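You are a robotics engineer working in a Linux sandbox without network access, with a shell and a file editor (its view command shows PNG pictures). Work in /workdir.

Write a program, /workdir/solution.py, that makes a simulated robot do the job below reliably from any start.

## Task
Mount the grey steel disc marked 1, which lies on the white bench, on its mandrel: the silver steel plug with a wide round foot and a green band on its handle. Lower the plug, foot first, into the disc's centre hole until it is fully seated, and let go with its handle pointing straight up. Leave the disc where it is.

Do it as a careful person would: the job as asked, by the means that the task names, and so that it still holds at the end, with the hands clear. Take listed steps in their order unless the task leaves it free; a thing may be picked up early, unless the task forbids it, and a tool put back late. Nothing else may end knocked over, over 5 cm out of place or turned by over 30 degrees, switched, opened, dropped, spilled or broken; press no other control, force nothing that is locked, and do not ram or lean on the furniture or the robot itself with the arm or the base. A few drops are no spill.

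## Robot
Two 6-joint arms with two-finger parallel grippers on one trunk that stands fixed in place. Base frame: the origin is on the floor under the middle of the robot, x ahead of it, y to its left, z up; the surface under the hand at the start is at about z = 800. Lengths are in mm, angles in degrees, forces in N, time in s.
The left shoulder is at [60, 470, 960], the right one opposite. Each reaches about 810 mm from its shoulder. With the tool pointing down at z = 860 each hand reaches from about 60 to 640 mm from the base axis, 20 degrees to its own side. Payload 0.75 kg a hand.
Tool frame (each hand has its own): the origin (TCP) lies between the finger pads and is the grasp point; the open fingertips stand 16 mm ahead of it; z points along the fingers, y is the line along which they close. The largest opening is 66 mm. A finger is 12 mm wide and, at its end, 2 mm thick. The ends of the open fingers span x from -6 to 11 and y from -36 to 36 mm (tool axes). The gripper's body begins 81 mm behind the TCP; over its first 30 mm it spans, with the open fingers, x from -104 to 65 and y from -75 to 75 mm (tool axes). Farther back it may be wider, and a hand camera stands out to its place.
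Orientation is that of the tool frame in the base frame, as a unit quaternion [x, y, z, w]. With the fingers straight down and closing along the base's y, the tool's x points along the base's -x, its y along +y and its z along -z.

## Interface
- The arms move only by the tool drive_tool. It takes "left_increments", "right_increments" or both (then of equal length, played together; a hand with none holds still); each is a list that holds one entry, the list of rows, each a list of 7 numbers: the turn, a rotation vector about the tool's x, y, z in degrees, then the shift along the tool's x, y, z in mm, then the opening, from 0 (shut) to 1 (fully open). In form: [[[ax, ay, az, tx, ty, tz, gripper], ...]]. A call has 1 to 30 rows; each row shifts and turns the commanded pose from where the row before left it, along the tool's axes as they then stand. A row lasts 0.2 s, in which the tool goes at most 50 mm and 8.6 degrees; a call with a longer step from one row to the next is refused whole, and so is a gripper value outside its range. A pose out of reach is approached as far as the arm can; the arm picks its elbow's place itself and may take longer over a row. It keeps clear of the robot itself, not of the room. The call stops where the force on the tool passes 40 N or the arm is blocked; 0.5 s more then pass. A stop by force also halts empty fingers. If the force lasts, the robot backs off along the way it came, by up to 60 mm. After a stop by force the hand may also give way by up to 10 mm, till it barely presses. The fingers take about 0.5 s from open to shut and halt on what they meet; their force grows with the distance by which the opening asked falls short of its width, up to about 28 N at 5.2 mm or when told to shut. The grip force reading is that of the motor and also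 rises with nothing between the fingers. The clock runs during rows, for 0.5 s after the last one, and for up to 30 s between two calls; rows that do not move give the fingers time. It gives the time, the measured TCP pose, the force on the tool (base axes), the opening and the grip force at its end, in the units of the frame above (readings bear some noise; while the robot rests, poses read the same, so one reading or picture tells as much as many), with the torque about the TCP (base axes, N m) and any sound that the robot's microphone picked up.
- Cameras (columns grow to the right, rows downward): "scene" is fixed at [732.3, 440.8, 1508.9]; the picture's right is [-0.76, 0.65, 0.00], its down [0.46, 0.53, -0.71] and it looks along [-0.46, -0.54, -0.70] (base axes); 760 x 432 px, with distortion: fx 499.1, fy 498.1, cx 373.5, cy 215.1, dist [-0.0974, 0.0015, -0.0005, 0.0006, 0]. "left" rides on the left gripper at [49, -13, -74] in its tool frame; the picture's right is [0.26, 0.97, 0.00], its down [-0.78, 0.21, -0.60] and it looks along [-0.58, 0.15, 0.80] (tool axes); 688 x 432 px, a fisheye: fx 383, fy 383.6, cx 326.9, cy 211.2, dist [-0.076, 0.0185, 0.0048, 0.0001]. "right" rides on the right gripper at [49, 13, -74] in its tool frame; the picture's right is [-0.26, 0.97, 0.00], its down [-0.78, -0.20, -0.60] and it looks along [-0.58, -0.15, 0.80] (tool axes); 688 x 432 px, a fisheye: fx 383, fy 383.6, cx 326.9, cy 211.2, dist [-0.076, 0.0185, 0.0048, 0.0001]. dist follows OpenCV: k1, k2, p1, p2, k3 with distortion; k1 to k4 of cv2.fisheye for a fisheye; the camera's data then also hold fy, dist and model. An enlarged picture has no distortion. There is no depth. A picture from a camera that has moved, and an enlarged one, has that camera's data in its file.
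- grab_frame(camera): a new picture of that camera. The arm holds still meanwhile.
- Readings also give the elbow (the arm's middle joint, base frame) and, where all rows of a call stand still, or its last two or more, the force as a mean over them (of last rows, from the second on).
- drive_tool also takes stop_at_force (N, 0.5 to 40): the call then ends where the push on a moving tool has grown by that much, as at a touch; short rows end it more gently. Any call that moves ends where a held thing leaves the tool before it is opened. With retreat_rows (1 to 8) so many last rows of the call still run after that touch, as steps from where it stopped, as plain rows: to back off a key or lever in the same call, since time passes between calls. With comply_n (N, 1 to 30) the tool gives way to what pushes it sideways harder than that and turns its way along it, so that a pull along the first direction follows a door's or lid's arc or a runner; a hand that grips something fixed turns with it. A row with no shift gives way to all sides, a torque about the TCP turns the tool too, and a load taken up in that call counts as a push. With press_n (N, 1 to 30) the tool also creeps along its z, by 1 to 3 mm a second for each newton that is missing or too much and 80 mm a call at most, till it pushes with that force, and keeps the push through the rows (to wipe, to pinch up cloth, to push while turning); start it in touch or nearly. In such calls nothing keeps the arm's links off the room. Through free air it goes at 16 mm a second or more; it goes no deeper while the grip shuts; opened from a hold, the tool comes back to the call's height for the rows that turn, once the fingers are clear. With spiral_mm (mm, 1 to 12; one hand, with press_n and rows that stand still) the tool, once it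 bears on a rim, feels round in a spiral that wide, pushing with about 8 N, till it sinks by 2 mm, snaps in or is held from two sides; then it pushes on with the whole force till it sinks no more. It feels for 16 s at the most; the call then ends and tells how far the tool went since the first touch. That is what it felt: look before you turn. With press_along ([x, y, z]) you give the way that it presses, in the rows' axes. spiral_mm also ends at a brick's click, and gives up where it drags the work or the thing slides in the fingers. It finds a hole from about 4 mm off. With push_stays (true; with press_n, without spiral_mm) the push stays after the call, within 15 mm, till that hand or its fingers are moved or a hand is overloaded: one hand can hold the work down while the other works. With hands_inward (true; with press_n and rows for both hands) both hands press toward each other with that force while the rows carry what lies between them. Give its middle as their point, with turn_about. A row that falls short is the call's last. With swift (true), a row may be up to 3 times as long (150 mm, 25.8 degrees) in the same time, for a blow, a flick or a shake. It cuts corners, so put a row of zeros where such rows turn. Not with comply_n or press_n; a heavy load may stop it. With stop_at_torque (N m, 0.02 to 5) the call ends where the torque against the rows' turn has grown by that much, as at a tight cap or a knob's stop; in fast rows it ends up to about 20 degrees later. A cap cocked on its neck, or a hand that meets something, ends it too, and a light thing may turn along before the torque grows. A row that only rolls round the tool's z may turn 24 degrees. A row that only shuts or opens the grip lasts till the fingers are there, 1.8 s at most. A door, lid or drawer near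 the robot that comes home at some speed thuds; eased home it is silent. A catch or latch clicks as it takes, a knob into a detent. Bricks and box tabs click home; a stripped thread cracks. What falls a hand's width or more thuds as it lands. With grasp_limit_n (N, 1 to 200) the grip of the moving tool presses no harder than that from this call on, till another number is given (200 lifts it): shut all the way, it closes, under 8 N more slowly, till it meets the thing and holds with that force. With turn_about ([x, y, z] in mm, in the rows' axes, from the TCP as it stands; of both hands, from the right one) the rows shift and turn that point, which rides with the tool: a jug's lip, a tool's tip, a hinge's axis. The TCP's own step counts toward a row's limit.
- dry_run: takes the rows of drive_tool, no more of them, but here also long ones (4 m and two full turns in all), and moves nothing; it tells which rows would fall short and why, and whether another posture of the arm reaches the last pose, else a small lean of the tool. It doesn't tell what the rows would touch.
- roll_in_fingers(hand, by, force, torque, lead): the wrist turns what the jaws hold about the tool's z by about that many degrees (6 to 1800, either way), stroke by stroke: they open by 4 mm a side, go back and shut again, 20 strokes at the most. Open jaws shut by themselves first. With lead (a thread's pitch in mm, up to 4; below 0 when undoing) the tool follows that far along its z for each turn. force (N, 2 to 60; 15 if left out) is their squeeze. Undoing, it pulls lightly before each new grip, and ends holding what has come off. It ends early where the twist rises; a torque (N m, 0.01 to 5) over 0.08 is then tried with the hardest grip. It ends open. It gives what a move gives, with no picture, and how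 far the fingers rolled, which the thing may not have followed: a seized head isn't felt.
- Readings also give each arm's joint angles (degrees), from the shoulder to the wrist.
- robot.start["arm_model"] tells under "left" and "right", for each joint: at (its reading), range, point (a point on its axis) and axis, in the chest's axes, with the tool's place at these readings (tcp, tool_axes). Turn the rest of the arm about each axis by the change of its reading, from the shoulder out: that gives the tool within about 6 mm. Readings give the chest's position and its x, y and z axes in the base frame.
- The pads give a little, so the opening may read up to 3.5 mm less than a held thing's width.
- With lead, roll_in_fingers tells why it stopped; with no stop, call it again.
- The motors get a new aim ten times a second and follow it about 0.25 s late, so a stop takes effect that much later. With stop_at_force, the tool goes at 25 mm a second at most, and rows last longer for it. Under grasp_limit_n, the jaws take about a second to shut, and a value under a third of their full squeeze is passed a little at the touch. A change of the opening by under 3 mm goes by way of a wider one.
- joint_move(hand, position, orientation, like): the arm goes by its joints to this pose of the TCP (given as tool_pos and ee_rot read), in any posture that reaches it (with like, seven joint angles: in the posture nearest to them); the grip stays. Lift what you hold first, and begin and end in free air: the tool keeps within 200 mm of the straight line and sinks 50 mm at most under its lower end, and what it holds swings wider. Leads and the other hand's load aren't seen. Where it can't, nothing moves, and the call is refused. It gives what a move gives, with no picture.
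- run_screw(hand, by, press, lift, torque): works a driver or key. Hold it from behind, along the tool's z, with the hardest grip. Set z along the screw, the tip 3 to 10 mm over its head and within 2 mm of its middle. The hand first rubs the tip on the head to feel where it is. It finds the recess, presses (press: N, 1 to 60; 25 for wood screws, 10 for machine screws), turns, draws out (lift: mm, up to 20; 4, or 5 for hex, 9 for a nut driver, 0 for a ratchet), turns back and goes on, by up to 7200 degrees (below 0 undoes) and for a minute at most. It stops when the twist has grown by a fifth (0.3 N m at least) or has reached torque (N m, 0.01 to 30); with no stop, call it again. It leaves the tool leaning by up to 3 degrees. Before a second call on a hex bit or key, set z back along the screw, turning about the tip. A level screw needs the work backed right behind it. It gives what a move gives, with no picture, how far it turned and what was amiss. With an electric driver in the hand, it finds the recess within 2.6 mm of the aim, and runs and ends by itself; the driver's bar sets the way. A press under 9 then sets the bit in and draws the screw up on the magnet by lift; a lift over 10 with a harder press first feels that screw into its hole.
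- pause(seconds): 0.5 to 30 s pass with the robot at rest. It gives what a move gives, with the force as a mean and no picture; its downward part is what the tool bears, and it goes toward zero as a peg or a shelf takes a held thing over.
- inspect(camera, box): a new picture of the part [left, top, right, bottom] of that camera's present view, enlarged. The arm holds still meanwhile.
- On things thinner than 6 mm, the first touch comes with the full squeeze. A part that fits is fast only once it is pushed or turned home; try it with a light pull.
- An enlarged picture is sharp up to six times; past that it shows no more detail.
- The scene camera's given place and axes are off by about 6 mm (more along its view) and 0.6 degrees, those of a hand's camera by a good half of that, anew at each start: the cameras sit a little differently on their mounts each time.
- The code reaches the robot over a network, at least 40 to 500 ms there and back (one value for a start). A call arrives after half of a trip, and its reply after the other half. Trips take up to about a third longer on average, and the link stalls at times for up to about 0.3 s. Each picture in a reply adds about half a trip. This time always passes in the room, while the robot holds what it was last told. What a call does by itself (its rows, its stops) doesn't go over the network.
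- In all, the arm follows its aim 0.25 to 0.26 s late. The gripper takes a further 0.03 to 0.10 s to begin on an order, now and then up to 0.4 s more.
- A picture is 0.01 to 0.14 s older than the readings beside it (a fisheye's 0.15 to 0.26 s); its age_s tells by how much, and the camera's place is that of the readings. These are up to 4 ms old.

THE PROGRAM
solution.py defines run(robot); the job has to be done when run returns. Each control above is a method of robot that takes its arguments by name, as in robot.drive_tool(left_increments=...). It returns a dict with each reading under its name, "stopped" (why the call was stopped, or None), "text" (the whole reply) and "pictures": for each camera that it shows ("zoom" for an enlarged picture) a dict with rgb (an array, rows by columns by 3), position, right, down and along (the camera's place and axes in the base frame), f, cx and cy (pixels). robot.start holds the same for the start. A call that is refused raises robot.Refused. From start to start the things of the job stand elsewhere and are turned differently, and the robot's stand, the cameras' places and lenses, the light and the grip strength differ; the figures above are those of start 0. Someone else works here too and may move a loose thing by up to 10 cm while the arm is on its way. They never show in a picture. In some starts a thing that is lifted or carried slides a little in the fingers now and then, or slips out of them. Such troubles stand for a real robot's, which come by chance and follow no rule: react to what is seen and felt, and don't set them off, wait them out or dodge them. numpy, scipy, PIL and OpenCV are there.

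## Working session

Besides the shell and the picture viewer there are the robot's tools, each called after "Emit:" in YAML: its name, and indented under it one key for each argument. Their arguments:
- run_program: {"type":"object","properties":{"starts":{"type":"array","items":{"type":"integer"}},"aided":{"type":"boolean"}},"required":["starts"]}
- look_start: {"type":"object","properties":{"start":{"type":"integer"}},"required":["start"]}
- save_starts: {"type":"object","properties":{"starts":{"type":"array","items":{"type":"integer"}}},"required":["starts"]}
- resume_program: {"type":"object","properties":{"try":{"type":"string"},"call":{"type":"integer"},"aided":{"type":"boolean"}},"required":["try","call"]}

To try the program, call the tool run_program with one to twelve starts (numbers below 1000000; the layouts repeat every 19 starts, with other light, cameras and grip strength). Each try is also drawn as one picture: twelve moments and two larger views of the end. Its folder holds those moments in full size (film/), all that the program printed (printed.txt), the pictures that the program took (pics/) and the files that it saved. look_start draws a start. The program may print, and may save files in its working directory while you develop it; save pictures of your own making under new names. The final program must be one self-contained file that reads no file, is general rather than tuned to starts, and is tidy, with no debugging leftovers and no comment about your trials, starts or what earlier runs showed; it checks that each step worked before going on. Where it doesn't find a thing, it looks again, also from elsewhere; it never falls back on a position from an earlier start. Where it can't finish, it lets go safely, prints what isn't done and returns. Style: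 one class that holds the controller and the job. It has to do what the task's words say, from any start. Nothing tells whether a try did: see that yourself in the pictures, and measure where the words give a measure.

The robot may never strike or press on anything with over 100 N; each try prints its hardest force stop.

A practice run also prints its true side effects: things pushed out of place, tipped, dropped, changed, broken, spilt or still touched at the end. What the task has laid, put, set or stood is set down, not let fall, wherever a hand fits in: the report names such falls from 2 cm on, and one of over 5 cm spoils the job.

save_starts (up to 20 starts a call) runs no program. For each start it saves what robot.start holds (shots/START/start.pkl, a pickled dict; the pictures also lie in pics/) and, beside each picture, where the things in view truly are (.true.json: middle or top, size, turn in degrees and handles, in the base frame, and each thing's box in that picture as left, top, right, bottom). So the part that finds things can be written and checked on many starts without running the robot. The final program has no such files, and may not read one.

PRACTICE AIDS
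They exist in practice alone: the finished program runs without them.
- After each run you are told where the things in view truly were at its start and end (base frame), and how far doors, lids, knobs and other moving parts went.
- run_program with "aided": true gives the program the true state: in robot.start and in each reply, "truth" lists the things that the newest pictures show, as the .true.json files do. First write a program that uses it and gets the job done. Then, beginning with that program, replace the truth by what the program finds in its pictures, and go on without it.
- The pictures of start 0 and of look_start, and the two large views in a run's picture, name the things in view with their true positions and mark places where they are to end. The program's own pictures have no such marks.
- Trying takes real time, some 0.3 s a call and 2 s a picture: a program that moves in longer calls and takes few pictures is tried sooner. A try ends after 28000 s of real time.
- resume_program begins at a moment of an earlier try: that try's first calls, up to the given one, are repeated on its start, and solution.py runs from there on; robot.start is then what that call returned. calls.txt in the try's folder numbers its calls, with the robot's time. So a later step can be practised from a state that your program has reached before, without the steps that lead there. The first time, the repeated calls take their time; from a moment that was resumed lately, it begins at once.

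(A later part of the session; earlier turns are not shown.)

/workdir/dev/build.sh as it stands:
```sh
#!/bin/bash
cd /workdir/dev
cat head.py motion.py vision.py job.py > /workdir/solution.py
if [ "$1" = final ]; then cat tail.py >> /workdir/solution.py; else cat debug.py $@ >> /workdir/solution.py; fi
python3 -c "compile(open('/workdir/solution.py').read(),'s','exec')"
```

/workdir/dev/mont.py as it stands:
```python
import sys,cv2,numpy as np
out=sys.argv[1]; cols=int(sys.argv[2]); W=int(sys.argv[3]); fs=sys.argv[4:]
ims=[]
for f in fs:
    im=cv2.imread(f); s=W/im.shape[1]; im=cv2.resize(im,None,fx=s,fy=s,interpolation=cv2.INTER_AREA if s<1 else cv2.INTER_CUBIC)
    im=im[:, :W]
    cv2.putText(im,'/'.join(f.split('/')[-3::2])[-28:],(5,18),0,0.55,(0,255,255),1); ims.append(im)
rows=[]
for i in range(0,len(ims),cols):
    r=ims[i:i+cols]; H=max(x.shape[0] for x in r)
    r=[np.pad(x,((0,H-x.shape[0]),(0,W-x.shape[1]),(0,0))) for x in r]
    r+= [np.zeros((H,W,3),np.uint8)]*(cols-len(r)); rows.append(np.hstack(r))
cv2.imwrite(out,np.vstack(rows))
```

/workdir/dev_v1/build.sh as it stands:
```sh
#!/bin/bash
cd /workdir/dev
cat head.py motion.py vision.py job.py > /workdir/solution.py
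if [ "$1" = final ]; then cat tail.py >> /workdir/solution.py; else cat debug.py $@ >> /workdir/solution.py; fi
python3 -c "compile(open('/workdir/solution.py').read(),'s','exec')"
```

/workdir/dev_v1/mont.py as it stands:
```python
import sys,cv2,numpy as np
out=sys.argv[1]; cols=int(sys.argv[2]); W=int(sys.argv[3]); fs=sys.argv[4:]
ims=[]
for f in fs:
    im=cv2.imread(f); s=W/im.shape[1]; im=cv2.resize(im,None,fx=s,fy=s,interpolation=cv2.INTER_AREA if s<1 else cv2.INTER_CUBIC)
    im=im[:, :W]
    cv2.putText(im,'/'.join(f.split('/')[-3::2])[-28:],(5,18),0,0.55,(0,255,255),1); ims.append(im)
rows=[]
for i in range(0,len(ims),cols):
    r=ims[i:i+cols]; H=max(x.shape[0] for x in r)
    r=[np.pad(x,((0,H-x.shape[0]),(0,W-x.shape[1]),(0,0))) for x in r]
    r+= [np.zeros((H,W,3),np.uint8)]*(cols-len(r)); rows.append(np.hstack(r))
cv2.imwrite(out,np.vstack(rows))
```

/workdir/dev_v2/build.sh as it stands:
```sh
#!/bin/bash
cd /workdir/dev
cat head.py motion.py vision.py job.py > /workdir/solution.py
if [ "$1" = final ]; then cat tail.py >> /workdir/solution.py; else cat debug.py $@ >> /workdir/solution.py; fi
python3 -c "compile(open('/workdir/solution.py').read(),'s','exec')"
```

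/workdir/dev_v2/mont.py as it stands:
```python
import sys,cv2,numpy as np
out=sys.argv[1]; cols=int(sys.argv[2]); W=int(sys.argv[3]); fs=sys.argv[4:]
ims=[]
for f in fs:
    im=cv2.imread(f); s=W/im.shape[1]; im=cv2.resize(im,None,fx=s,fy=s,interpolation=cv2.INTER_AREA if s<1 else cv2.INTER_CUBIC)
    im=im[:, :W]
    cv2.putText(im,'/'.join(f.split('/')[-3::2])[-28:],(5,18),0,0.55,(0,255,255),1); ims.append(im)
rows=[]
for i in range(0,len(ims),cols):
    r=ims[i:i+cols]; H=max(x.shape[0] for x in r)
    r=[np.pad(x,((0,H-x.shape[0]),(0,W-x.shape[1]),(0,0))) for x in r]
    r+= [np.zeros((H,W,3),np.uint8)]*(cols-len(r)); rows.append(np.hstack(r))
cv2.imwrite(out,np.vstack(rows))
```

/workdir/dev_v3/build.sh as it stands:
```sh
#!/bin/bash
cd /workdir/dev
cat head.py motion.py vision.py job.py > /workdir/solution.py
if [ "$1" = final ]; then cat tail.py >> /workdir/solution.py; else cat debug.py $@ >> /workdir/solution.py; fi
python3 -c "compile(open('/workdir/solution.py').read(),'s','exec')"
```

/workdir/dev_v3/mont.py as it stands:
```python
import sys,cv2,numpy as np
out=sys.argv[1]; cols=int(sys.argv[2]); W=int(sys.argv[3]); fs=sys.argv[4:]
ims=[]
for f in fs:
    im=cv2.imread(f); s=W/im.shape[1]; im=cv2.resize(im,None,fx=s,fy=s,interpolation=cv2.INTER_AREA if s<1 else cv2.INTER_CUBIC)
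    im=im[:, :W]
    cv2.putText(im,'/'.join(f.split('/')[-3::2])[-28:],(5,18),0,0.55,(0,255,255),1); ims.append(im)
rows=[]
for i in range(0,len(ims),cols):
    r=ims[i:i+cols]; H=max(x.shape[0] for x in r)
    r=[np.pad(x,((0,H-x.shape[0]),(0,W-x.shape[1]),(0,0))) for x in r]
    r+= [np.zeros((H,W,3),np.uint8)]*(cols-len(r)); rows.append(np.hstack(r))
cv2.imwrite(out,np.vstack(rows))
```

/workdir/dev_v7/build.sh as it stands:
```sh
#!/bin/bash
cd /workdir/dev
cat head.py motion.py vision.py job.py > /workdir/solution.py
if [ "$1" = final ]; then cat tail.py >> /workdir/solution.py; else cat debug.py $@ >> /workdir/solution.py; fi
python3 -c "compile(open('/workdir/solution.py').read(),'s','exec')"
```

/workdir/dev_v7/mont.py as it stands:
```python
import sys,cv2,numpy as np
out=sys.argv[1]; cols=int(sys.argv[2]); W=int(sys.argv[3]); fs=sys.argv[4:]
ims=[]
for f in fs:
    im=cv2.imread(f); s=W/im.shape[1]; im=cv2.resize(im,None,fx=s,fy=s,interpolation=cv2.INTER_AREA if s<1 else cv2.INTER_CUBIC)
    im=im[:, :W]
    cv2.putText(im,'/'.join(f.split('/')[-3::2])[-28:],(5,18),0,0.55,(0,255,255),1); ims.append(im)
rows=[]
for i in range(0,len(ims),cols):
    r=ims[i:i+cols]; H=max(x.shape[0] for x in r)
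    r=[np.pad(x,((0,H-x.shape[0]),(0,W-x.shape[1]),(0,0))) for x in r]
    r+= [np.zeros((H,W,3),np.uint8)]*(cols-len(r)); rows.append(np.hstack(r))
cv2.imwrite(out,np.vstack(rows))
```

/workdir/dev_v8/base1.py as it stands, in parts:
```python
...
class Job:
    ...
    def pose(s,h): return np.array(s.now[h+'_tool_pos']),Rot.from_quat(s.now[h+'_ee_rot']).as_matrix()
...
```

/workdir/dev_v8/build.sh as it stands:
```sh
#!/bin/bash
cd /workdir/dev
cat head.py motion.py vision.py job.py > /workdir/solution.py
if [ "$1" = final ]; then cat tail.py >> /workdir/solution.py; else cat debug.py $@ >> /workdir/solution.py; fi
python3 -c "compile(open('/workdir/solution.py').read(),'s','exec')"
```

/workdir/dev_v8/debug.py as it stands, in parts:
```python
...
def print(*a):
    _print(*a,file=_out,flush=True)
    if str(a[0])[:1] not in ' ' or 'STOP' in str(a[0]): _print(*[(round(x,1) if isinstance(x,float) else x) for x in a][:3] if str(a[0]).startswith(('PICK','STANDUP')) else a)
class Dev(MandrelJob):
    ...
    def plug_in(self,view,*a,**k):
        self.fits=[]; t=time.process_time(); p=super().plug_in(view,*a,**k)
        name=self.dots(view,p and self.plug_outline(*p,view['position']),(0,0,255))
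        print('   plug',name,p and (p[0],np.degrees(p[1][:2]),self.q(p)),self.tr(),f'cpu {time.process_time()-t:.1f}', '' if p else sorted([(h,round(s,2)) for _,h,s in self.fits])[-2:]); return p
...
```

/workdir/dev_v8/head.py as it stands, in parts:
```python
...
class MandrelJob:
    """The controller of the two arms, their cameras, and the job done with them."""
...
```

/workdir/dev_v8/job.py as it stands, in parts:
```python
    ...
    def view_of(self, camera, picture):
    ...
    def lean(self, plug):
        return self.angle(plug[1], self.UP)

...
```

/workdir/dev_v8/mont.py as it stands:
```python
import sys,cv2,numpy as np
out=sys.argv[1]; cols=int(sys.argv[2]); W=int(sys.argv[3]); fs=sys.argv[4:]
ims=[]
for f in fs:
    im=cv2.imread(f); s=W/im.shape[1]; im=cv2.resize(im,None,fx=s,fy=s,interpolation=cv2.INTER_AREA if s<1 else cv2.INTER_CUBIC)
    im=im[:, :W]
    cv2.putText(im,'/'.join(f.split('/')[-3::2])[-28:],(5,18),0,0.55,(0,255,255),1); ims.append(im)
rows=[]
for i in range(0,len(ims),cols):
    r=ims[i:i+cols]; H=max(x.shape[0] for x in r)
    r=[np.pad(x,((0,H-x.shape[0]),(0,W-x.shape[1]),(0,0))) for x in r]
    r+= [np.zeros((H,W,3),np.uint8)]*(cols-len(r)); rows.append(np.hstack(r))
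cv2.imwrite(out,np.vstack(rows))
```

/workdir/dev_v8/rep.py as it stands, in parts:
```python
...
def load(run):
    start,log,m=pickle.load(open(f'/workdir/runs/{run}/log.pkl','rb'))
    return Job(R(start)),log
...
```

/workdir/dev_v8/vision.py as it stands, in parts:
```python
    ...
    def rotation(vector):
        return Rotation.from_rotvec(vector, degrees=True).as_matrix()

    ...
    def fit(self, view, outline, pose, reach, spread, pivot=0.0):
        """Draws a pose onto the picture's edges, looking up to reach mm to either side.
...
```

```bash
cd /workdir && ls runs/039_start1006 runs/039_start1006/pics | head -80; cut -c1-200 runs/039_start1006/calls.txt | head -70; echo; cut -c1-220 runs/039_start1004/calls.txt | tail -45
```

```text
runs/039_start1006:
calls.txt
film
film.png
pics
printed.txt
solution.py

runs/039_start1006/pics:
000_left.json
000_left.png
000_right.json
000_right.png
000_scene.json
000_scene.png
001_scene.json
001_scene.png
002_zoom.json
002_zoom.png
003_scene.json
003_scene.png
004_zoom.json
004_zoom.png
007_scene.json
007_scene.png
010_scene.json
010_scene.png
012_zoom.json
012_zoom.png
015_zoom.json
015_zoom.png
017_zoom.json
017_zoom.png
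018_right.json
018_right.png
019_scene.json
019_scene.png
020_zoom.json
020_zoom.png
021_left.json
021_left.png
025_scene.json
025_scene.png
026_zoom.json
026_zoom.png
027_scene.json
027_scene.png
028_scene.json
028_scene.png
030_zoom.json
030_zoom.png
033_zoom.json
033_zoom.png
035_zoom.json
035_zoom.png
036_right.json
036_right.png
037_scene.json
037_scene.png
038_zoom.json
038_zoom.png
039_left.json
039_left.png
043_scene.json
043_scene.png
044_zoom.json
044_zoom.png
045_scene.json
045_scene.png
046_scene.json
046_scene.png
048_zoom.json
048_zoom.png
051_zoom.json
051_zoom.png
053_zoom.json
053_zoom.png
056_scene.json
056_scene.png
058_zoom.json
1 0.3 s grab_frame
2 0.9 s inspect
3 1.5 s grab_frame
4 2.0 s inspect
5 3.4 s joint_move
6 6.2 s drive_tool
7 6.5 s grab_frame
8 7.7 s joint_move
9 10.9 s drive_tool
10 11.2 s grab_frame
11 14.7 s drive_tool
12 15.0 s inspect
13 17.8 s drive_tool
14 18.0 s inspect
15 21.3 s drive_tool
16 21.6 s inspect
17 22.6 s grab_frame
18 23.5 s grab_frame
19 24.0 s inspect
20 24.9 s grab_frame
21 28.8 s drive_tool
22 32.5 s drive_tool
23 32.8 s grab_frame
24 33.4 s inspect
25 34.0 s grab_frame
26 34.5 s grab_frame
27 37.9 s drive_tool
28 38.2 s inspect
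29 41.1 s drive_tool
30 41.4 s inspect
31 44.6 s drive_tool
32 44.9 s inspect
33 46.1 s grab_frame
34 47.0 s grab_frame
35 47.6 s inspect
36 48.5 s grab_frame
37 52.5 s drive_tool
38 56.1 s drive_tool
39 56.4 s grab_frame
40 56.9 s inspect
41 57.4 s grab_frame
42 57.9 s grab_frame
43 61.3 s drive_tool
44 61.6 s inspect
45 64.5 s drive_tool
46 64.8 s inspect
47 68.2 s drive_tool
48 68.5 s inspect
49 71.2 s drive_tool
50 71.5 s grab_frame
51 74.9 s drive_tool
52 75.2 s inspect
53 78.5 s drive_tool
54 78.8 s inspect
55 82.2 s drive_tool
56 82.5 s inspect
57 85.1 s drive_tool
58 87.1 s drive_tool
59 90.1 s drive_tool
60 93.8 s drive_tool
61 96.9 s drive_tool
62 97.2 s inspect
63 100.0 s drive_tool
64 100.3 s inspect
65 103.6 s drive_tool
66 104.0 s inspect
67 105.8 s drive_tool
68 106.0 s inspect
69 108.5 s drive_tool
70 111.0 s drive_tool

21 31.0 s drive_tool
22 31.3 s inspect
23 34.8 s drive_tool
24 35.0 s inspect
25 37.5 s drive_tool
26 39.6 s drive_tool
27 42.6 s drive_tool
28 46.2 s drive_tool
29 49.8 s drive_tool
30 50.1 s inspect
31 53.0 s drive_tool
32 53.2 s inspect
33 56.4 s drive_tool
34 56.6 s inspect
35 59.1 s drive_tool
36 61.5 s drive_tool
37 62.9 s drive_tool
38 63.1 s inspect
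39 66.9 s drive_tool
40 67.1 s inspect
41 71.0 s drive_tool
42 71.2 s inspect
43 71.8 s inspect
44 74.4 s drive_tool
45 75.8 s drive_tool
46 77.2 s drive_tool
47 77.5 s inspect
48 79.2 s drive_tool
49 79.5 s inspect
50 82.7 s drive_tool
51 82.9 s inspect
52 85.4 s drive_tool
53 85.7 s inspect
54 87.1 s joint_move
55 89.7 s drive_tool
56 92.1 s drive_tool
57 92.4 s inspect
58 95.5 s drive_tool
59 97.8 s drive_tool
60 98.1 s inspect
61 101.5 s drive_tool
62 104.3 s drive_tool
63 107.2 s drive_tool
64 107.4 s inspect
65 110.9 s drive_tool
```

View /workdir/runs/039_start1006/film.png

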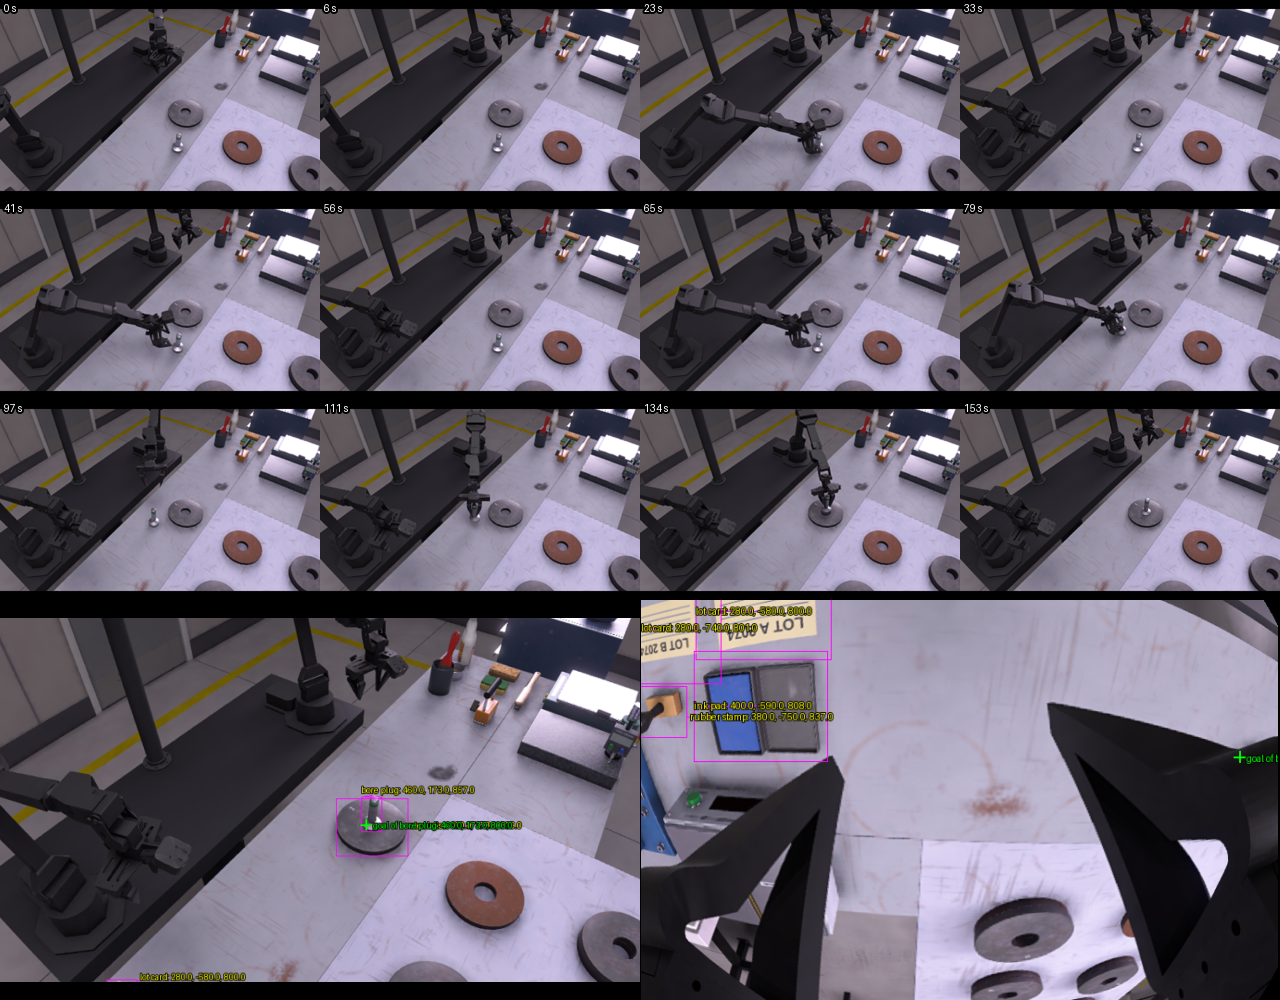

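View /workdir/runs/039_start1004/film.png

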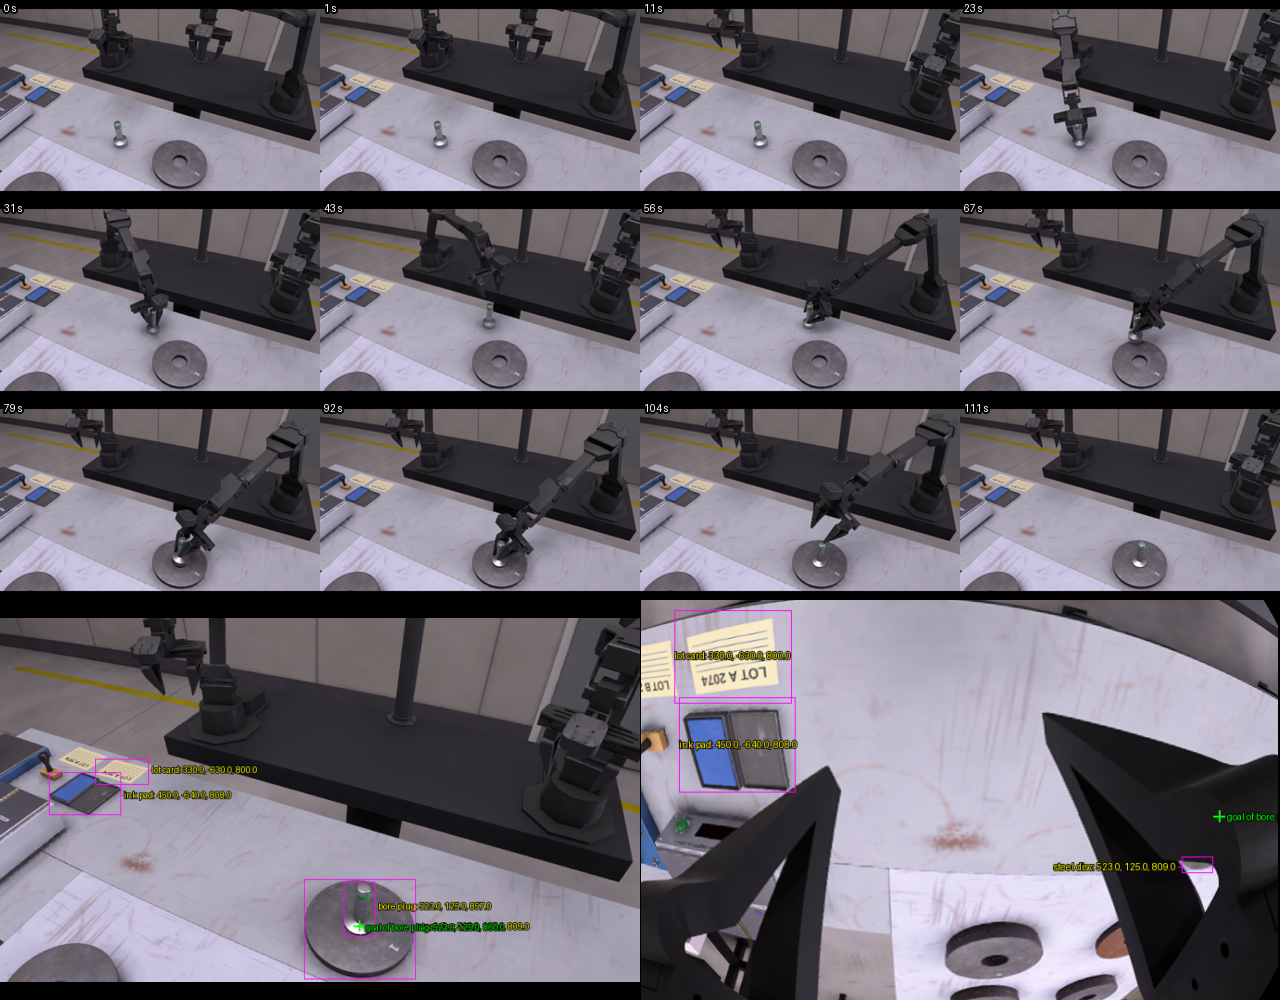

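```bash
cd /workdir && P=runs/039_start1006/pics && python3 dev/mont.py /tmp/m.png 3 560 $P/015_zoom.png $P/017_zoom.png $P/018_right.png $P/035_zoom.png $P/036_right.png $P/053_zoom.png; cat $P/017_zoom.json
```

```text
{"position": [479.1, -88.7, 879.0], "right": [-0.4041, 0.8774, 0.2585], "down": [0.3388, -0.119, 0.9333], "along": [0.8497, 0.4647, -0.2492], "f": 383.6, "cx": 337.2, "cy": 420.5, "age_s": 0.226}
```

View /tmp/m.png

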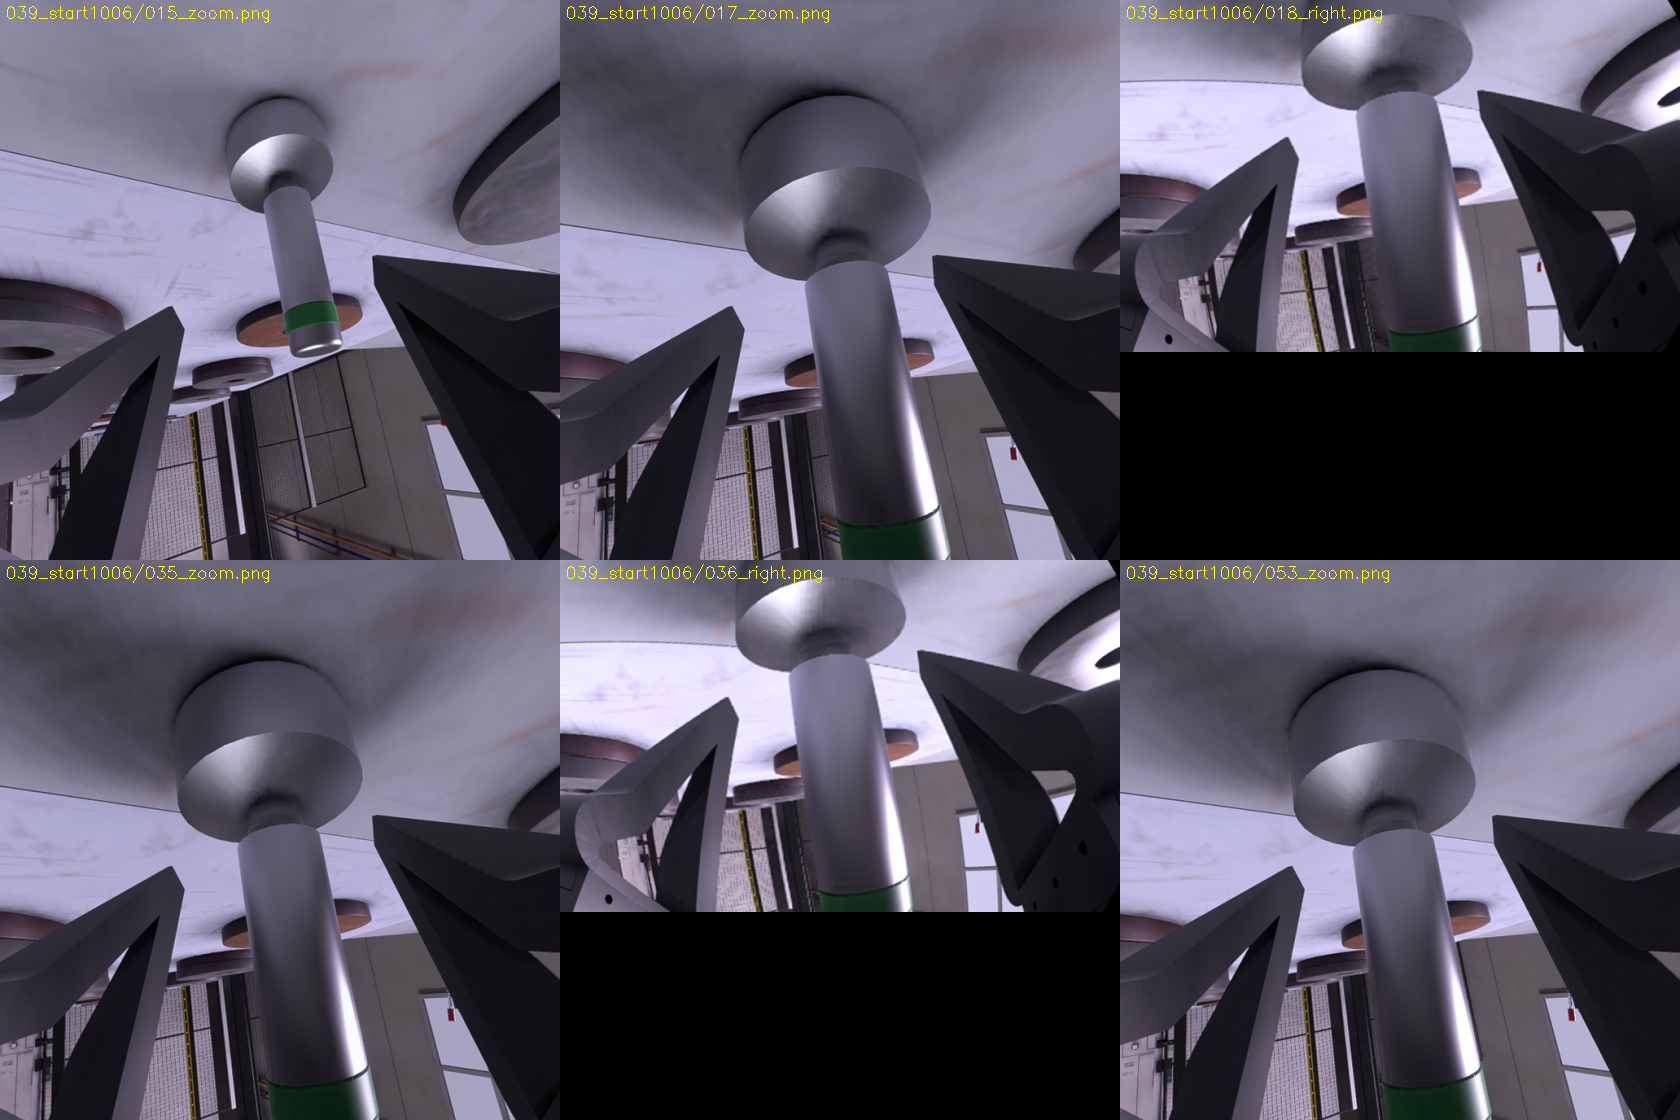

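```bash
cd /workdir && cp solution.py /workdir/dev_v8/solution_final.py && dev/build.sh
```

```text
(no output)
```

Emit:
run_program:
  starts: [1006,1004]
  aided: true

```text
start 1006: the program ran to its end; ended at 152 s after 98 calls; force stops 0; side effects: none; picture: runs/040_start1006/film.png
truly, at the start (base frame, mm): bore plug middle [543.0, -42.0, 857.0], turned 165.0 degrees; bore of disc one top [460.0, 173.0, 800.0], turned 44.0 degrees; rubber stamp middle [380.0, -750.0, 837.0], turned -90.0 degrees; lot card middle [280.0, -740.0, 801.0]; ink pad middle [400.0, -590.0, 808.0], turned 0.0 degrees; demagnetiser start key middle [509.0, -714.0, 840.0], slid to -0.0 (shut 0.0, open 4.0); lot card middle [280.0, -580.0, 800.0]; steel disc middle [460.0, 173.0, 809.0], turned 77.0 degrees; lot letter wheel middle [454.0, -950.0, 926.0], turned to -60.0 degrees (shut -60.0, open 60.0); press ram middle [482.0, -950.0, 956.0], slid to 0.0 (shut 0.0, open 45.0); demagnetiser middle [625.0, -646.0, 845.0], turned -90.0 degrees; demagnetiser plug middle [722.0, -820.0, 885.0], turned -90.0 degrees; demagnetiser cord middle [691.0, -804.0, 816.0]
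truly, at the end (base frame, mm): bore plug middle [460.0, 173.0, 857.0], turned -159.0 degrees; bore of disc one top [460.0, 173.0, 800.0], turned 44.0 degrees; lot card middle [280.0, -580.0, 800.0]; demagnetiser switch middle [510.0, -561.0, 839.0], turned to 8.0 degrees (shut 8.0, open -8.0); ink pad middle [400.0, -590.0, 808.0], turned 0.0 degrees; steel disc middle [460.0, 173.0, 809.0], turned 77.0 degrees; rubber stamp middle [380.0, -750.0, 837.0], turned -90.0 degrees; lot card middle [280.0, -740.0, 801.0]; demagnetiser start key middle [509.0, -714.0, 840.0], slid to -0.0 (shut 0.0, open 4.0)
truly, parts that move: demagnetiser start key slides from 0 (shut) to 4 (open) mm: -0 at the start, -0 to -0 on the way, -0 at the end; lot letter wheel turns from -60 (shut) to 60 (open) degrees: -60 at the start, -60 to -60 on the way, -60 at the end; press ram slides from 0 (shut) to 45 (open) mm: 0 at the start, 0 to 0 on the way, 0 at the end; demagnetiser switch turns from 8 (shut) to -8 (open) degrees: 8 at the start, 8 to 8 on the way, 8 at the end
PICK right 40
Trouble: the plug is not where it was.
PICK right 40
HANDOVER
PICK left 25.6
SEAT
The foot is 0.6 mm above the bottom, 0.6 mm off centre, leaning 0.3 degrees.
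Done: the plug is seated in the disc marked 1.

start 1004: the program ran to its end; ended at 137 s after 78 calls; force stops 0; side effects: none; picture: runs/040_start1004/film.png
truly, at the start (base frame, mm): bore plug middle [530.0, -115.0, 857.0], turned -105.0 degrees; bore of disc one top [523.0, 125.0, 800.0], turned -52.0 degrees; steel disc middle [523.0, 125.0, 809.0], turned -19.0 degrees
truly, at the end (base frame, mm): bore plug middle [523.0, 125.0, 857.0], turned -58.0 degrees; bore of disc one top [523.0, 125.0, 800.0], turned -52.0 degrees; lot card middle [330.0, -630.0, 800.0]; ink pad middle [450.0, -640.0, 808.0], turned 0.0 degrees; demagnetiser switch middle [560.0, -611.0, 839.0], turned to 8.0 degrees (shut 8.0, open -8.0); steel disc middle [523.0, 125.0, 809.0], turned -19.0 degrees
truly, parts that move: demagnetiser switch turns from 8 (shut) to -8 (open) degrees: 8 at the start, 8 to 8 on the way, 8 at the end
PICK right 20
HANDOVER
PICK left 42.0
SEAT
Trouble: the plug has slid in the fingers.
PICK left 42.0
SEAT
Trouble: the plug has slid in the fingers.
PICK left 42.0
SEAT
The foot is 0.6 mm above the bottom, 0.6 mm off centre, leaning 0.3 degrees.
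Done: the plug is seated in the disc marked 1.
```

```bash
cd /workdir && cp dev_v8/solution_final.py solution.py; R=$(ls -d runs/*_start1006 | tail -1); cut -c1-250 $R/dbg.txt | head -48; R=$(ls -d runs/*_start1004 | tail -1); echo; cut -c1-230 $R/dbg.txt | sed -n '/^SEAT/,$p' | tail -50
```

```text
   disc v01_c1.jpg [(array([473.3, 178.1, 793.2]), array([-0.3, -0.4]), '228/0.81')] 
   mark 0.97
   plug v02_c4.jpg (array([559.5, -41.8, 800.8]), array([-0.7,  0.2]), '159/0.85') bore=[543.0, -42.0, 857.0]/0 stee=[460.0, 173.0, 809.0]/0 cpu 0.1 
 c6 t=6.0 mv l [ 300.   389.9 1070. ] d=229 err [ 0.2 -0.3 -2. ] [ 0.1  0.1 -0.1] lead [-0.2 -1.3 -0.2 -0.   0.4 -0.3] q3,5=109,91 F[11.3, -5.0, 5.4] w65.9 
 c9 t=10.8 mv r [ 300.  -390.1 1070. ] d=315 err [-1.1  0.2  1.1] [ 0.  -0.1 -0.1] lead [-0.   0.2 -0.8 -0.1 -0.  -0. ] q3,5=109,92 F[-7.2, -3.7, -6.8] w65.8 
   PLACE ('right', array([559.5, -41.8, 800.8])) [360.  15. 800.] [545, 570]
PICK right 40 (50.0,) (array([559.5, -41.8, 800.8]), array([-0.,  0.,  1.]))
 c11 t=14.6 mv r [ 452.1 -131.8  980. ] d=314 err [ 0.1  0.8 -3.3] [-0.5  0.2  0.6] lead [-0.1 -0.6 -0.7  0.3 -0.4 -0.2] q3,5=102,28 F[-12.1, -10.4, -1.4] w65.8 
   plug v03_c12.jpg (array([546.1, -35.5, 807. ]), array([ 3.1, -5.2]), '165/0.89') bore=[543.0, -42.0, 857.0]/0 stee=[814.0, -189.0, 828.0]/0 cpu 0.2 
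 c13 t=17.7 mv r [513.7 -86.3 915.1] d=95 err [-1.1 -0.2  2.1] [-0.3 -0.4 -4.4] lead [-0.2 -0.  -1.1  0.6 -0.1 -0.3] q3,5=88,23 F[-15.5, -11.1, -0.3] w65.8 
   plug v04_c14.jpg (array([551.6, -47.6, 799.8]), array([0.5, 0.3]), '156/0.85') bore=[543.0, -42.0, 857.0]/0 stee=[814.0, -189.0, 828.0]/0 cpu 0.1 
 c15 t=21.3 mv r [552.5 -47.  850. ] d=87 err [-1.  -0.8 -1.8] [-0.3 -0.3 -4.4] lead [-0.1 -0.1 -1.6  0.4  0.6 -0.5] q3,5=73,23 F[-17.6, -14.6, 1.5] w65.8 
   plug v05_c16.jpg None bore=[543.0, -42.0, 857.0]/0 stee=[814.0, -189.0, 828.0]/0 cpu 0.4 [(47, 0.26), (61, 0.38)]
   plug v06_c17.jpg None bore=[543.0, -42.0, 857.0]/0 stee=[814.0, -189.0, 828.0]/0 cpu 0.4 [(54, 0.52), (55, 0.3)]
Trouble: the plug is not where it was.
   plug v07_c19.jpg None bore=[543.0, -42.0, 857.0]/0 stee=[814.0, -189.0, 828.0]/0 cpu 0.4 [(80, 0.43), (83, 0.44)]
   plug v08_c20.jpg None bore=[543.0, -42.0, 857.0]/0 stee=[814.0, -189.0, 828.0]/0 cpu 0.7 [(120, 0.71), (124, 0.73)]
 c21 t=29.0 mv r [551.5 -47.8 980. ] d=132 err [ 3.7 -2.9  6.4] [ 0.5 -0.7 -0.4] lead [ 0.2 -2.5 -1.3 -0.   0.3  0.2] q3,5=62,42 F[-2.3, -3.8, -10.0] w65.8 
 c22 t=32.6 mv r [ 300.  -390.1 1070. ] d=433 err [ 0.1 -1.9 -1.8] [-0.1  0.1  0.5] lead [ 0.3 -0.9 -0.2  0.   0.3  0.6] q3,5=108,92 F[11.4, 4.4, 5.3] w65.8 
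   plug v09_c24.jpg (array([559.5, -41.8, 800.8]), array([-0.7,  0.2]), '157/0.84') bore=[543.0, -42.0, 857.0]/0 stee=[460.0, 173.0, 809.0]/0 cpu 0.1 
   PLACE ('right', array([559.5, -41.8, 800.8])) [360.  15. 800.] [545, 570]
PICK right 40 (50.0,) (array([559.5, -41.8, 800.8]), array([-0.,  0.,  1.]))
 c27 t=37.9 mv r [ 452.1 -131.8  980. ] d=314 err [ 1.1 -1.9  3. ] [-0.1 -0.2 -3.2] lead [ 0.1  0.2 -1.2  0.4 -0.5 -0.4] q3,5=102,28 F[-9.3, -9.0, -1.6] w65.8 
   plug v10_c28.jpg (array([556. , -50.5, 800.2]), array([-0. , -0.1]), '166/0.90') bore=[543.0, -42.0, 857.0]/0 stee=[814.0, -189.0, 828.0]/0 cpu 0.1 
 c29 t=41.2 mv r [514.2 -86.  915.1] d=103 err [ 0.4  3.5 -3. ] [-0.5 -0.4 -3.7] lead [-0.1 -0.6 -0.7  0.6 -0.1 -0.4] q3,5=87,24 F[-15.1, -11.3, 1.1] w65.8 
   plug v11_c30.jpg (array([551.8, -46.7, 799.9]), array([-0.1,  0. ]), '156/0.85') bore=[543.0, -42.0, 857.0]/0 stee=[814.0, -189.0, 828.0]/0 cpu 0.1 
 c31 t=44.6 mv r [551.6 -46.6 850. ] d=81 err [-0.2  0.6  0.1] [-0.5 -0.2 -4. ] lead [ 0.  -0.4 -0.7 -0.1 -0.3  0.3] q3,5=73,23 F[-18.1, -14.9, 2.2] w65.8 
   plug v12_c32.jpg (array([548.8, -43.4, 800.3]), array([-0. , -0.1]), '147/0.88') bore=[543.0, -42.0, 857.0]/0 stee=[814.0, -189.0, 828.0]/0 cpu 0.1 
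 c33 t=46.8 mv r [548.8 -43.5 850. ] d=4 err [ 0.9 -0.4  0.3] [-0.4 -0.1 -4.5] lead [ 0.1 -2.8  0.1  0.1 -0.6  0.1] q3,5=73,23 F[12.2, 9.7, -6.9] w65.8 
   plug v13_c34.jpg (array([548.7, -43.9, 800.2]), array([ 0., -0.]), '151/0.90') bore=[543.0, -42.0, 857.0]/0 stee=[814.0, -189.0, 828.0]/0 cpu 0.1 
 c35 grip right 0.0 23.3 22.5 [548.9 -43.3 850.4] twist [ 4.6  0.7 -3.9] -5.2
HANDOVER
   disc v14_c36.jpg [(array([473.4, 177.7, 793.5]), array([-0.4, -0.4]), '211/0.75')] 
   PLACE ('right', array([548.7, -43.9, 800. ])) [360.  15. 800.] [545, 570]
 c37 t=53.5 mv r [485.9 -23.6 850.4] d=66 err [ 2.7 -2.2  0.4] [-0.1  0.1 -2. ] lead [ 0.4 -3.2  0.1  0.3 -0.8 -0.4] q3,5=83,18 F[16.0, 14.4, -3.2] w23.3 T
   plug v15_c38.jpg (array([488.1, -27.4, 800.5]), array([0. , 0.2]), '141/0.89') bore=[483.0, -26.0, 858.0]/0 stee=[814.0, -189.0, 828.0]/0 cpu 0.2 
      hold [33.2 -0.6 37.8] [-36.7  -0.3]
 c39 t=57.2 mv r [424.4  -4.7 850.3] d=68 err [ 3.  -1.8  1.1] [-0.1 -0.  -0.6] lead [ 0.4 -2.9  0.1  0.3 -0.6 -0.2] q3,5=91,15 F[15.0, 16.5, -2.0] w23.3 T
   plug v16_c40.jpg (array([427.5,  -8. , 800.9]), array([0., 0.]), '136/0.86') bore=[421.0, -8.0, 857.0]/0 stee=[814.0, -189.0, 828.0]/0 cpu 0.2 
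      hold [33.  -0.8 38.1] [-36.7  -0.3]
 c41 t=61.1 mv r [359.8  16.4 850.4] d=71 err [ 3.4 -2.1  2. ] [ 0.1 -0.2 -0.2] lead [ 0.5 -2.6 -0.2  0.2 -0.4 -0.2] q3,5=97,12 F[13.2, 16.8, -1.5] w23.3 T
   plug v17_c42.jpg (array([363.5,  12.9, 801.9]), array([-0.1, -0. ]), '132/0.83') bore=[358.0, 12.0, 857.0]/0 stee=[460.0, 173.0, 809.0]/0 cpu 0.1 
      hold [33.2 -0.7 38.2] [-36.8  -0.3]
 c43 t=64.0 mv r [363.3  14.3 838.5] d=14 err [ 0.7  2.7 13.2] [ 1.3 -0.7 -0.1] lead [-0.   0.6 -0.2  0.4 -0.1 -0.2] q3,5=98,10 F[-0.8, -2.7, 11.4] w23.3 T
 c44 grip right 1.0 66.1 0.0 [362.8  15.6 843. ] twist [ 4.6  0.7 -3.9] -5.2
 c45 t=69.2 mv r [362.8  15.6 980. ] d=137 err [ 1.6 -1.  -1.5] [-0.1 -0.1  0.2] lead [ 0.3 -2.5 -0.9 -0.2  0.1  0.5] q3,5=88,31 F[-0.3, -2.1, -10.2] w66.1 
PICK left 25.645433648179758 (62.0,) (array([364.9,  16.7, 801.2]), array([-0., -0.,  1.]))
 c46 t=72.8 mv r [ 300.  -390.1 1070. ] d=420 err [ 2.4 -0.2 -0.7] [-0.3  0.2  0.4] lead [ 0.  -1.6 -0.3  0.2 -0.   0.2] q3,5=108,92 F[-0.2, 1.4, -10.9] w66.1 

 c52 t=91.4 mv l [368.1   3.5 980. ] d=75 err [ 1.3 -1.4 -5.7] [ 0.5  0.3 -0.1] lead [ 0.  -2.8 -0.3 -0.  -0.1 -0. ] q3,5=95,24 F[-0.4, -0.4, -9.2] w66.0 
Trouble: the plug has slid in the fingers.
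PICK left 42.0 (62.0,) (array([364.7,   4.6, 800.2]), array([-0.,  0.,  1.]))
 c53 t=93.8 mv l [284.9 126.3 980. ] d=150 err [ 0.7 -0.  -2. ] [-0.2  0.1 -1.1] lead [ 0.2 -2.  -0.2 -0.5  0.3  0.6] q3,5=127,19 F[6.0, -10.3, -1.7] w66.0 
   plug v18_c54.jpg (array([361.9,   6.4, 800. ]), array([-0.1, -0.4]), '162/0.88') bore=[362.0, 17.0, 857.0]/0 stee=[523.0, 125.0, 809.0]/0 cpu 0.1 
 c55 t=97.0 mv l [330.7  53.  925.2] d=101 err [-1.3  2.2 -1.2] [ 0.1  0.1 -2. ] lead [ 0.2 -0.1 -1.  -1.5 -0.1  1.7] q3,5=113,15 F[-6.8, 9.7, 1.9] w66.0 
   plug v19_c56.jpg (array([361.8,   6. , 799.4]), array([0.1, 0.1]), '165/0.90') bore=[362.0, 17.0, 857.0]/0 stee=[523.0, 125.0, 809.0]/0 cpu 0.2 
 c57 t=100.7 mv l [362.    6.3 862. ] d=86 err [-0.3 -0.3 -1. ] [ 0.1  0.  -1.4] lead [ 0.1 -0.4 -0.6  0.8 -0.3 -0.6] q3,5=102,10 F[-6.9, 11.2, 3.5] w66.0 
   plug v20_c58.jpg (array([362.1,   7.1, 799.9]), array([-0.1,  0.2]), '163/0.90') bore=[362.0, 17.0, 857.0]/0 stee=[523.0, 125.0, 809.0]/0 cpu 0.1 
 c59 grip left 0.0 20.1 33.0 [363.5   5.2 861.9] twist [ 0.9 -0.9 -0.9] 3.3
SEAT
 c60 t=105.9 mv l [363.5   5.2 892.9] d=31 err [0.2 0.5 1.8] [-0.3  0.   0.1] lead [ 0.1 -4.  -1.1 -0.8 -0.3  0.8] q3,5=100,15 F[0.0, -1.1, -18.1] w20.1 
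   plug v21_c61.jpg (array([361. ,   6. , 833.2]), array([-0.1,  0.5]), '159/0.88') bore=[360.0, 16.0, 891.0]/1 stee=[523.0, 125.0, 809.0]/0 cpu 0.1 
      hold [42.4 -1.7 44.6] [-38.   -0.2]
 c62 t=109.8 mv l [444.8  65.1 892.4] d=101 err [0.5 0.2 1.7] [-0.  -0.3 -0.6] lead [ 0.  -1.1 -1.1 -1.3 -0.3  1.6] q3,5=99,15 F[-11.7, 12.5, -4.1] w20.1 
   plug v22_c63.jpg (array([442.8,  65.7, 832.3]), array([-0.3, -0. ]), '155/0.86') bore=[440.0, 75.0, 890.0]/0 stee=[523.0, 125.0, 809.0]/0 cpu 0.1 
      hold [42.5 -1.6 44.8] [-38.   -0.2]
 c64 t=113.8 mv l [525.6 124.9 892.7] d=100 err [-0.5 -1.3  1.3] [-0.2  0.   0.5] lead [-0.1 -1.2 -0.9 -0.3 -0.5  0.4] q3,5=93,18 F[-11.0, 6.9, -2.3] w20.1 
   plug v23_c65.jpg (array([522.5, 123. , 832.4]), array([-0.1,  0.3]), '160/0.88') bore=[519.0, 132.0, 890.0]/0 stee=[523.0, 125.0, 809.0]/0 cpu 0.1 
      hold [42.2 -1.7 45. ] [-37.9  -0.1]
   plug v24_c66.jpg (array([522.6, 123. , 832.4]), array([-0. ,  0.3]), '136/0.87') bore=[519.0, 132.0, 890.0]/0 stee=[523.0, 125.0, 809.0]/0 cpu 0.1 
      hold [42.1 -1.6 45. ] [-37.9  -0.1]
   disc v24_c66.jpg [(array([527.1, 115.4, 799.1]), array([-0. , -0.4]), '102/0.94')] 
      REL [-4.5  7.9 33.3] [-0.   0.7]
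 c67 t=117.4 mv l [528.2 116.  884.6] d=13 err [0.9 0.4 1.1] [ 0.1 -0.4 -1. ] lead [ 0.2 -1.1 -1.  -0.1 -0.2  0.2] q3,5=91,18 F[-14.8, 12.4, -4.3] w20.1 
 c68 t=118.8 mv l [528.2 116.  884.6] d=1 err [ 0.  -0.4  0. ] [-0.2  0.2 -0.5] lead [ 0.1 -1.2 -0.6  0.  -0.5 -0.1] q3,5=91,18 F[-10.0, 8.9, -4.2] w20.1 
   plug v25_c69.jpg (array([525.1, 115.2, 822.9]), array([0.1, 0.2]), '133/0.85') bore=[522.0, 125.0, 880.0]/0 stee=[523.0, 125.0, 809.0]/0 cpu 0.1 
      hold [42.5 -1.9 44.9] [-37.9  -0.1]
   disc v25_c69.jpg [(array([527.2, 114.8, 799.8]), array([0., 0.]), '89/0.89')] 
      REL [-2.1  0.4 23.1] [0.1 0.2]
 c70 t=122.0 mv l [528.7 116.1 871.8] d=13 err [ 0.4 -0.1  1.6] [-0.1  0.1 -0.3] lead [-0.  -1.1 -0.2 -0.5 -0.9  0.3] q3,5=92,17 F[-0.7, 0.5, 0.6] w20.1 T
   plug v26_c71.jpg (array([526.6, 115.5, 811.5]), array([-0.3,  0.4]), '134/0.86') bore=[523.0, 125.0, 868.0]/0 stee=[523.0, 125.0, 809.0]/0 cpu 0.1 
      hold [42.2 -1.8 45.3] [-37.5  -0.1]
   disc v26_c71.jpg [(array([527. , 114.7, 800.1]), array([0., 0.]), '58/0.98')] 
      REL [-0.5  0.8 11.3] [-0.3  0.4]
 c72 t=125.1 mv l [528.6 116.2 862.2] d=11 err [ 0.6 -0.4  0.8] [-0.1 -0.1  0.5] lead [-0.1 -1.2 -0.1  0.9 -0.7 -1.1] q3,5=92,15 F[2.3, -0.2, 1.0] w20.1 T
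   plug v27_c73.jpg (array([526.3, 115.5, 801. ]), array([-0.2,  0.5]), '130/0.84') bore=[523.0, 125.0, 858.0]/0 stee=[523.0, 125.0, 809.0]/0 cpu 0.1 
      hold [42.6 -1.8 45.1] [-37.6   0.1]
   disc v27_c73.jpg [(array([526.8, 114.7, 799.8]), array([0., 0.]), '46/0.98')] 
      REL [-0.5  0.7  1.3] [-0.2  0.5]
 c74 grip left 1.0 65.9 0.0 [530.2 115.  863.9] twist [ 1.1 -1.1 -1.1] 4.4
 c75 t=130.7 mv l [530.2 115.  980. ] d=116 err [1.2 0.  0.2] [-0.2  0.1  0.1] lead [ 0.2 -2.7 -0.6 -0.5 -0.1  0.5] q3,5=84,32 F[-0.5, 0.0, -8.6] w65.9 
 c76 t=133.3 mv l [423.3 193.5 960. ] d=135 err [ 0.3  0.2 -1.6] [-0.   0.2 -0.1] lead [ 0.2 -2.2 -0.1 -0.3  0.1  0.5] q3,5=95,58 F[11.9, -7.3, -2.7] w65.9 
   plug v28_c77.jpg (array([527.5, 118.4, 798.7]), array([-0. , -0.1]), '138/0.87') bore=[523.0, 125.0, 857.0]/0 stee=[523.0, 125.0, 809.0]/0 cpu 0.1 
   disc v28_c77.jpg [(array([528. , 118.2, 798.2]), array([-0.3,  0.1]), '140/0.87')] 
      REL [-0.5  0.3  0.5] [ 0.2 -0.2]
   plug v28_c77.jpg (array([527.5, 118.5, 798.7]), array([-0. , -0.1]), '138/0.87') bore=[523.0, 125.0, 857.0]/0 stee=[523.0, 125.0, 809.0]/0 cpu 0.1 
The foot is 0.6 mm above the bottom, 0.6 mm off centre, leaning 0.3 degrees.
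 c78 t=137.0 mv l [ 300.   390.  1069.8] d=257 err [ 2.3 -0.6 -1.4] [ 0.  -0.2 -0.1] lead [-0.1 -1.6  0.  -0.   0.6 -0.2] q3,5=109,91 F[11.9, -5.7, 3.0] w65.9 
Done: the plug is seated in the disc marked 1.
```

```bash
cd /workdir && cat > dev/reach.py <<'EOF'
import sys,pickle,glob,cv2,numpy as np,time
from multiprocessing import Pool
cv2.setNumThreads(1)
src=''.join(open(f'/workdir/dev/{n}.py').read() for n in ('head','motion','vision','job')); exec(src)
class R: pass
def work(f):
    start,log,_=pickle.load(open(f,'rb')); r=R(); r.start=start; J=MandrelJob(r); rng=np.random.default_rng(1); out=[]; last={}
    for control,k,rep,prev in log:
        J.now.update({a:b for a,b in rep.items() if a.startswith(J.HANDS)})
        if control!='inspect' or k['camera']=='scene': continue
        h=k['camera']; v=J.view_of(h,rep['pictures']['zoom'])
        p=J.plug_in(v,last.get(h))
        if p is None: continue
        last[h]=p
        if np.linalg.norm(np.cross(J.pose(h)[0]-p[0],p[1]))>15 or J.lean(p)>12 or rng.random()<0.4: continue
        hh,ss=J.fit(v,J.plug_outline,p,1,(1,1,1),50)[1:]
        if ss<0.75: continue
        for d in (5,8,12):
            a=rng.uniform(0,6.28); near=(p[0]+d*np.array([np.cos(a),np.sin(a),rng.normal()*0.2]),J.rotation(rng.normal(size=3))@p[1])
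            row=[d]
            for reach,sp in ((4,6),(8,8),(12,12),(18,12)):
                q,hits,share=J.fit(v,J.plug_outline,near,reach,(sp,6,4),50)
                row.append(np.linalg.norm(q[0]-p[0])<1.5 and share>0.7)
            row.append(row[1] or row[2]); row.append(row[1] or row[3]); row.append(any(row[1:4]))
            q=J.plug_in(v,near); row.append(q is not None and np.linalg.norm(q[0]-p[0])<1.5); row.append(q is not None and np.linalg.norm(q[0]-p[0])>=2.5)
            out.append(row)
    return out
fs=glob.glob('/workdir/runs/03[78]_*/log.pkl')+glob.glob('/workdir/runs/040_*/log.pkl')
with Pool(8) as P: A=np.array(sum(P.map(work,fs),[]),float)
print('d r4 r8 r12 r18 4|8 4|12 4|8|12 whole wrong')
for d in (5,8,12): print(int((A[:,0]==d).sum()),A[A[:,0]==d].mean(0).round(3))
EOF
nproc; time python3 dev/reach.py
```

```text
2
d r4 r8 r12 r18 4|8 4|12 4|8|12 whole wrong
200 [5.    0.705 0.955 0.97  0.965 0.955 0.97  0.97  0.995 0.   ]
200 [8.    0.14  0.66  0.89  0.925 0.66  0.89  0.89  0.99  0.   ]
200 [12.    0.    0.09  0.29  0.63  0.09  0.29  0.29  0.99  0.  ]
real	1m57.948s
user	3m35.767s
sys	0m4.071s
```

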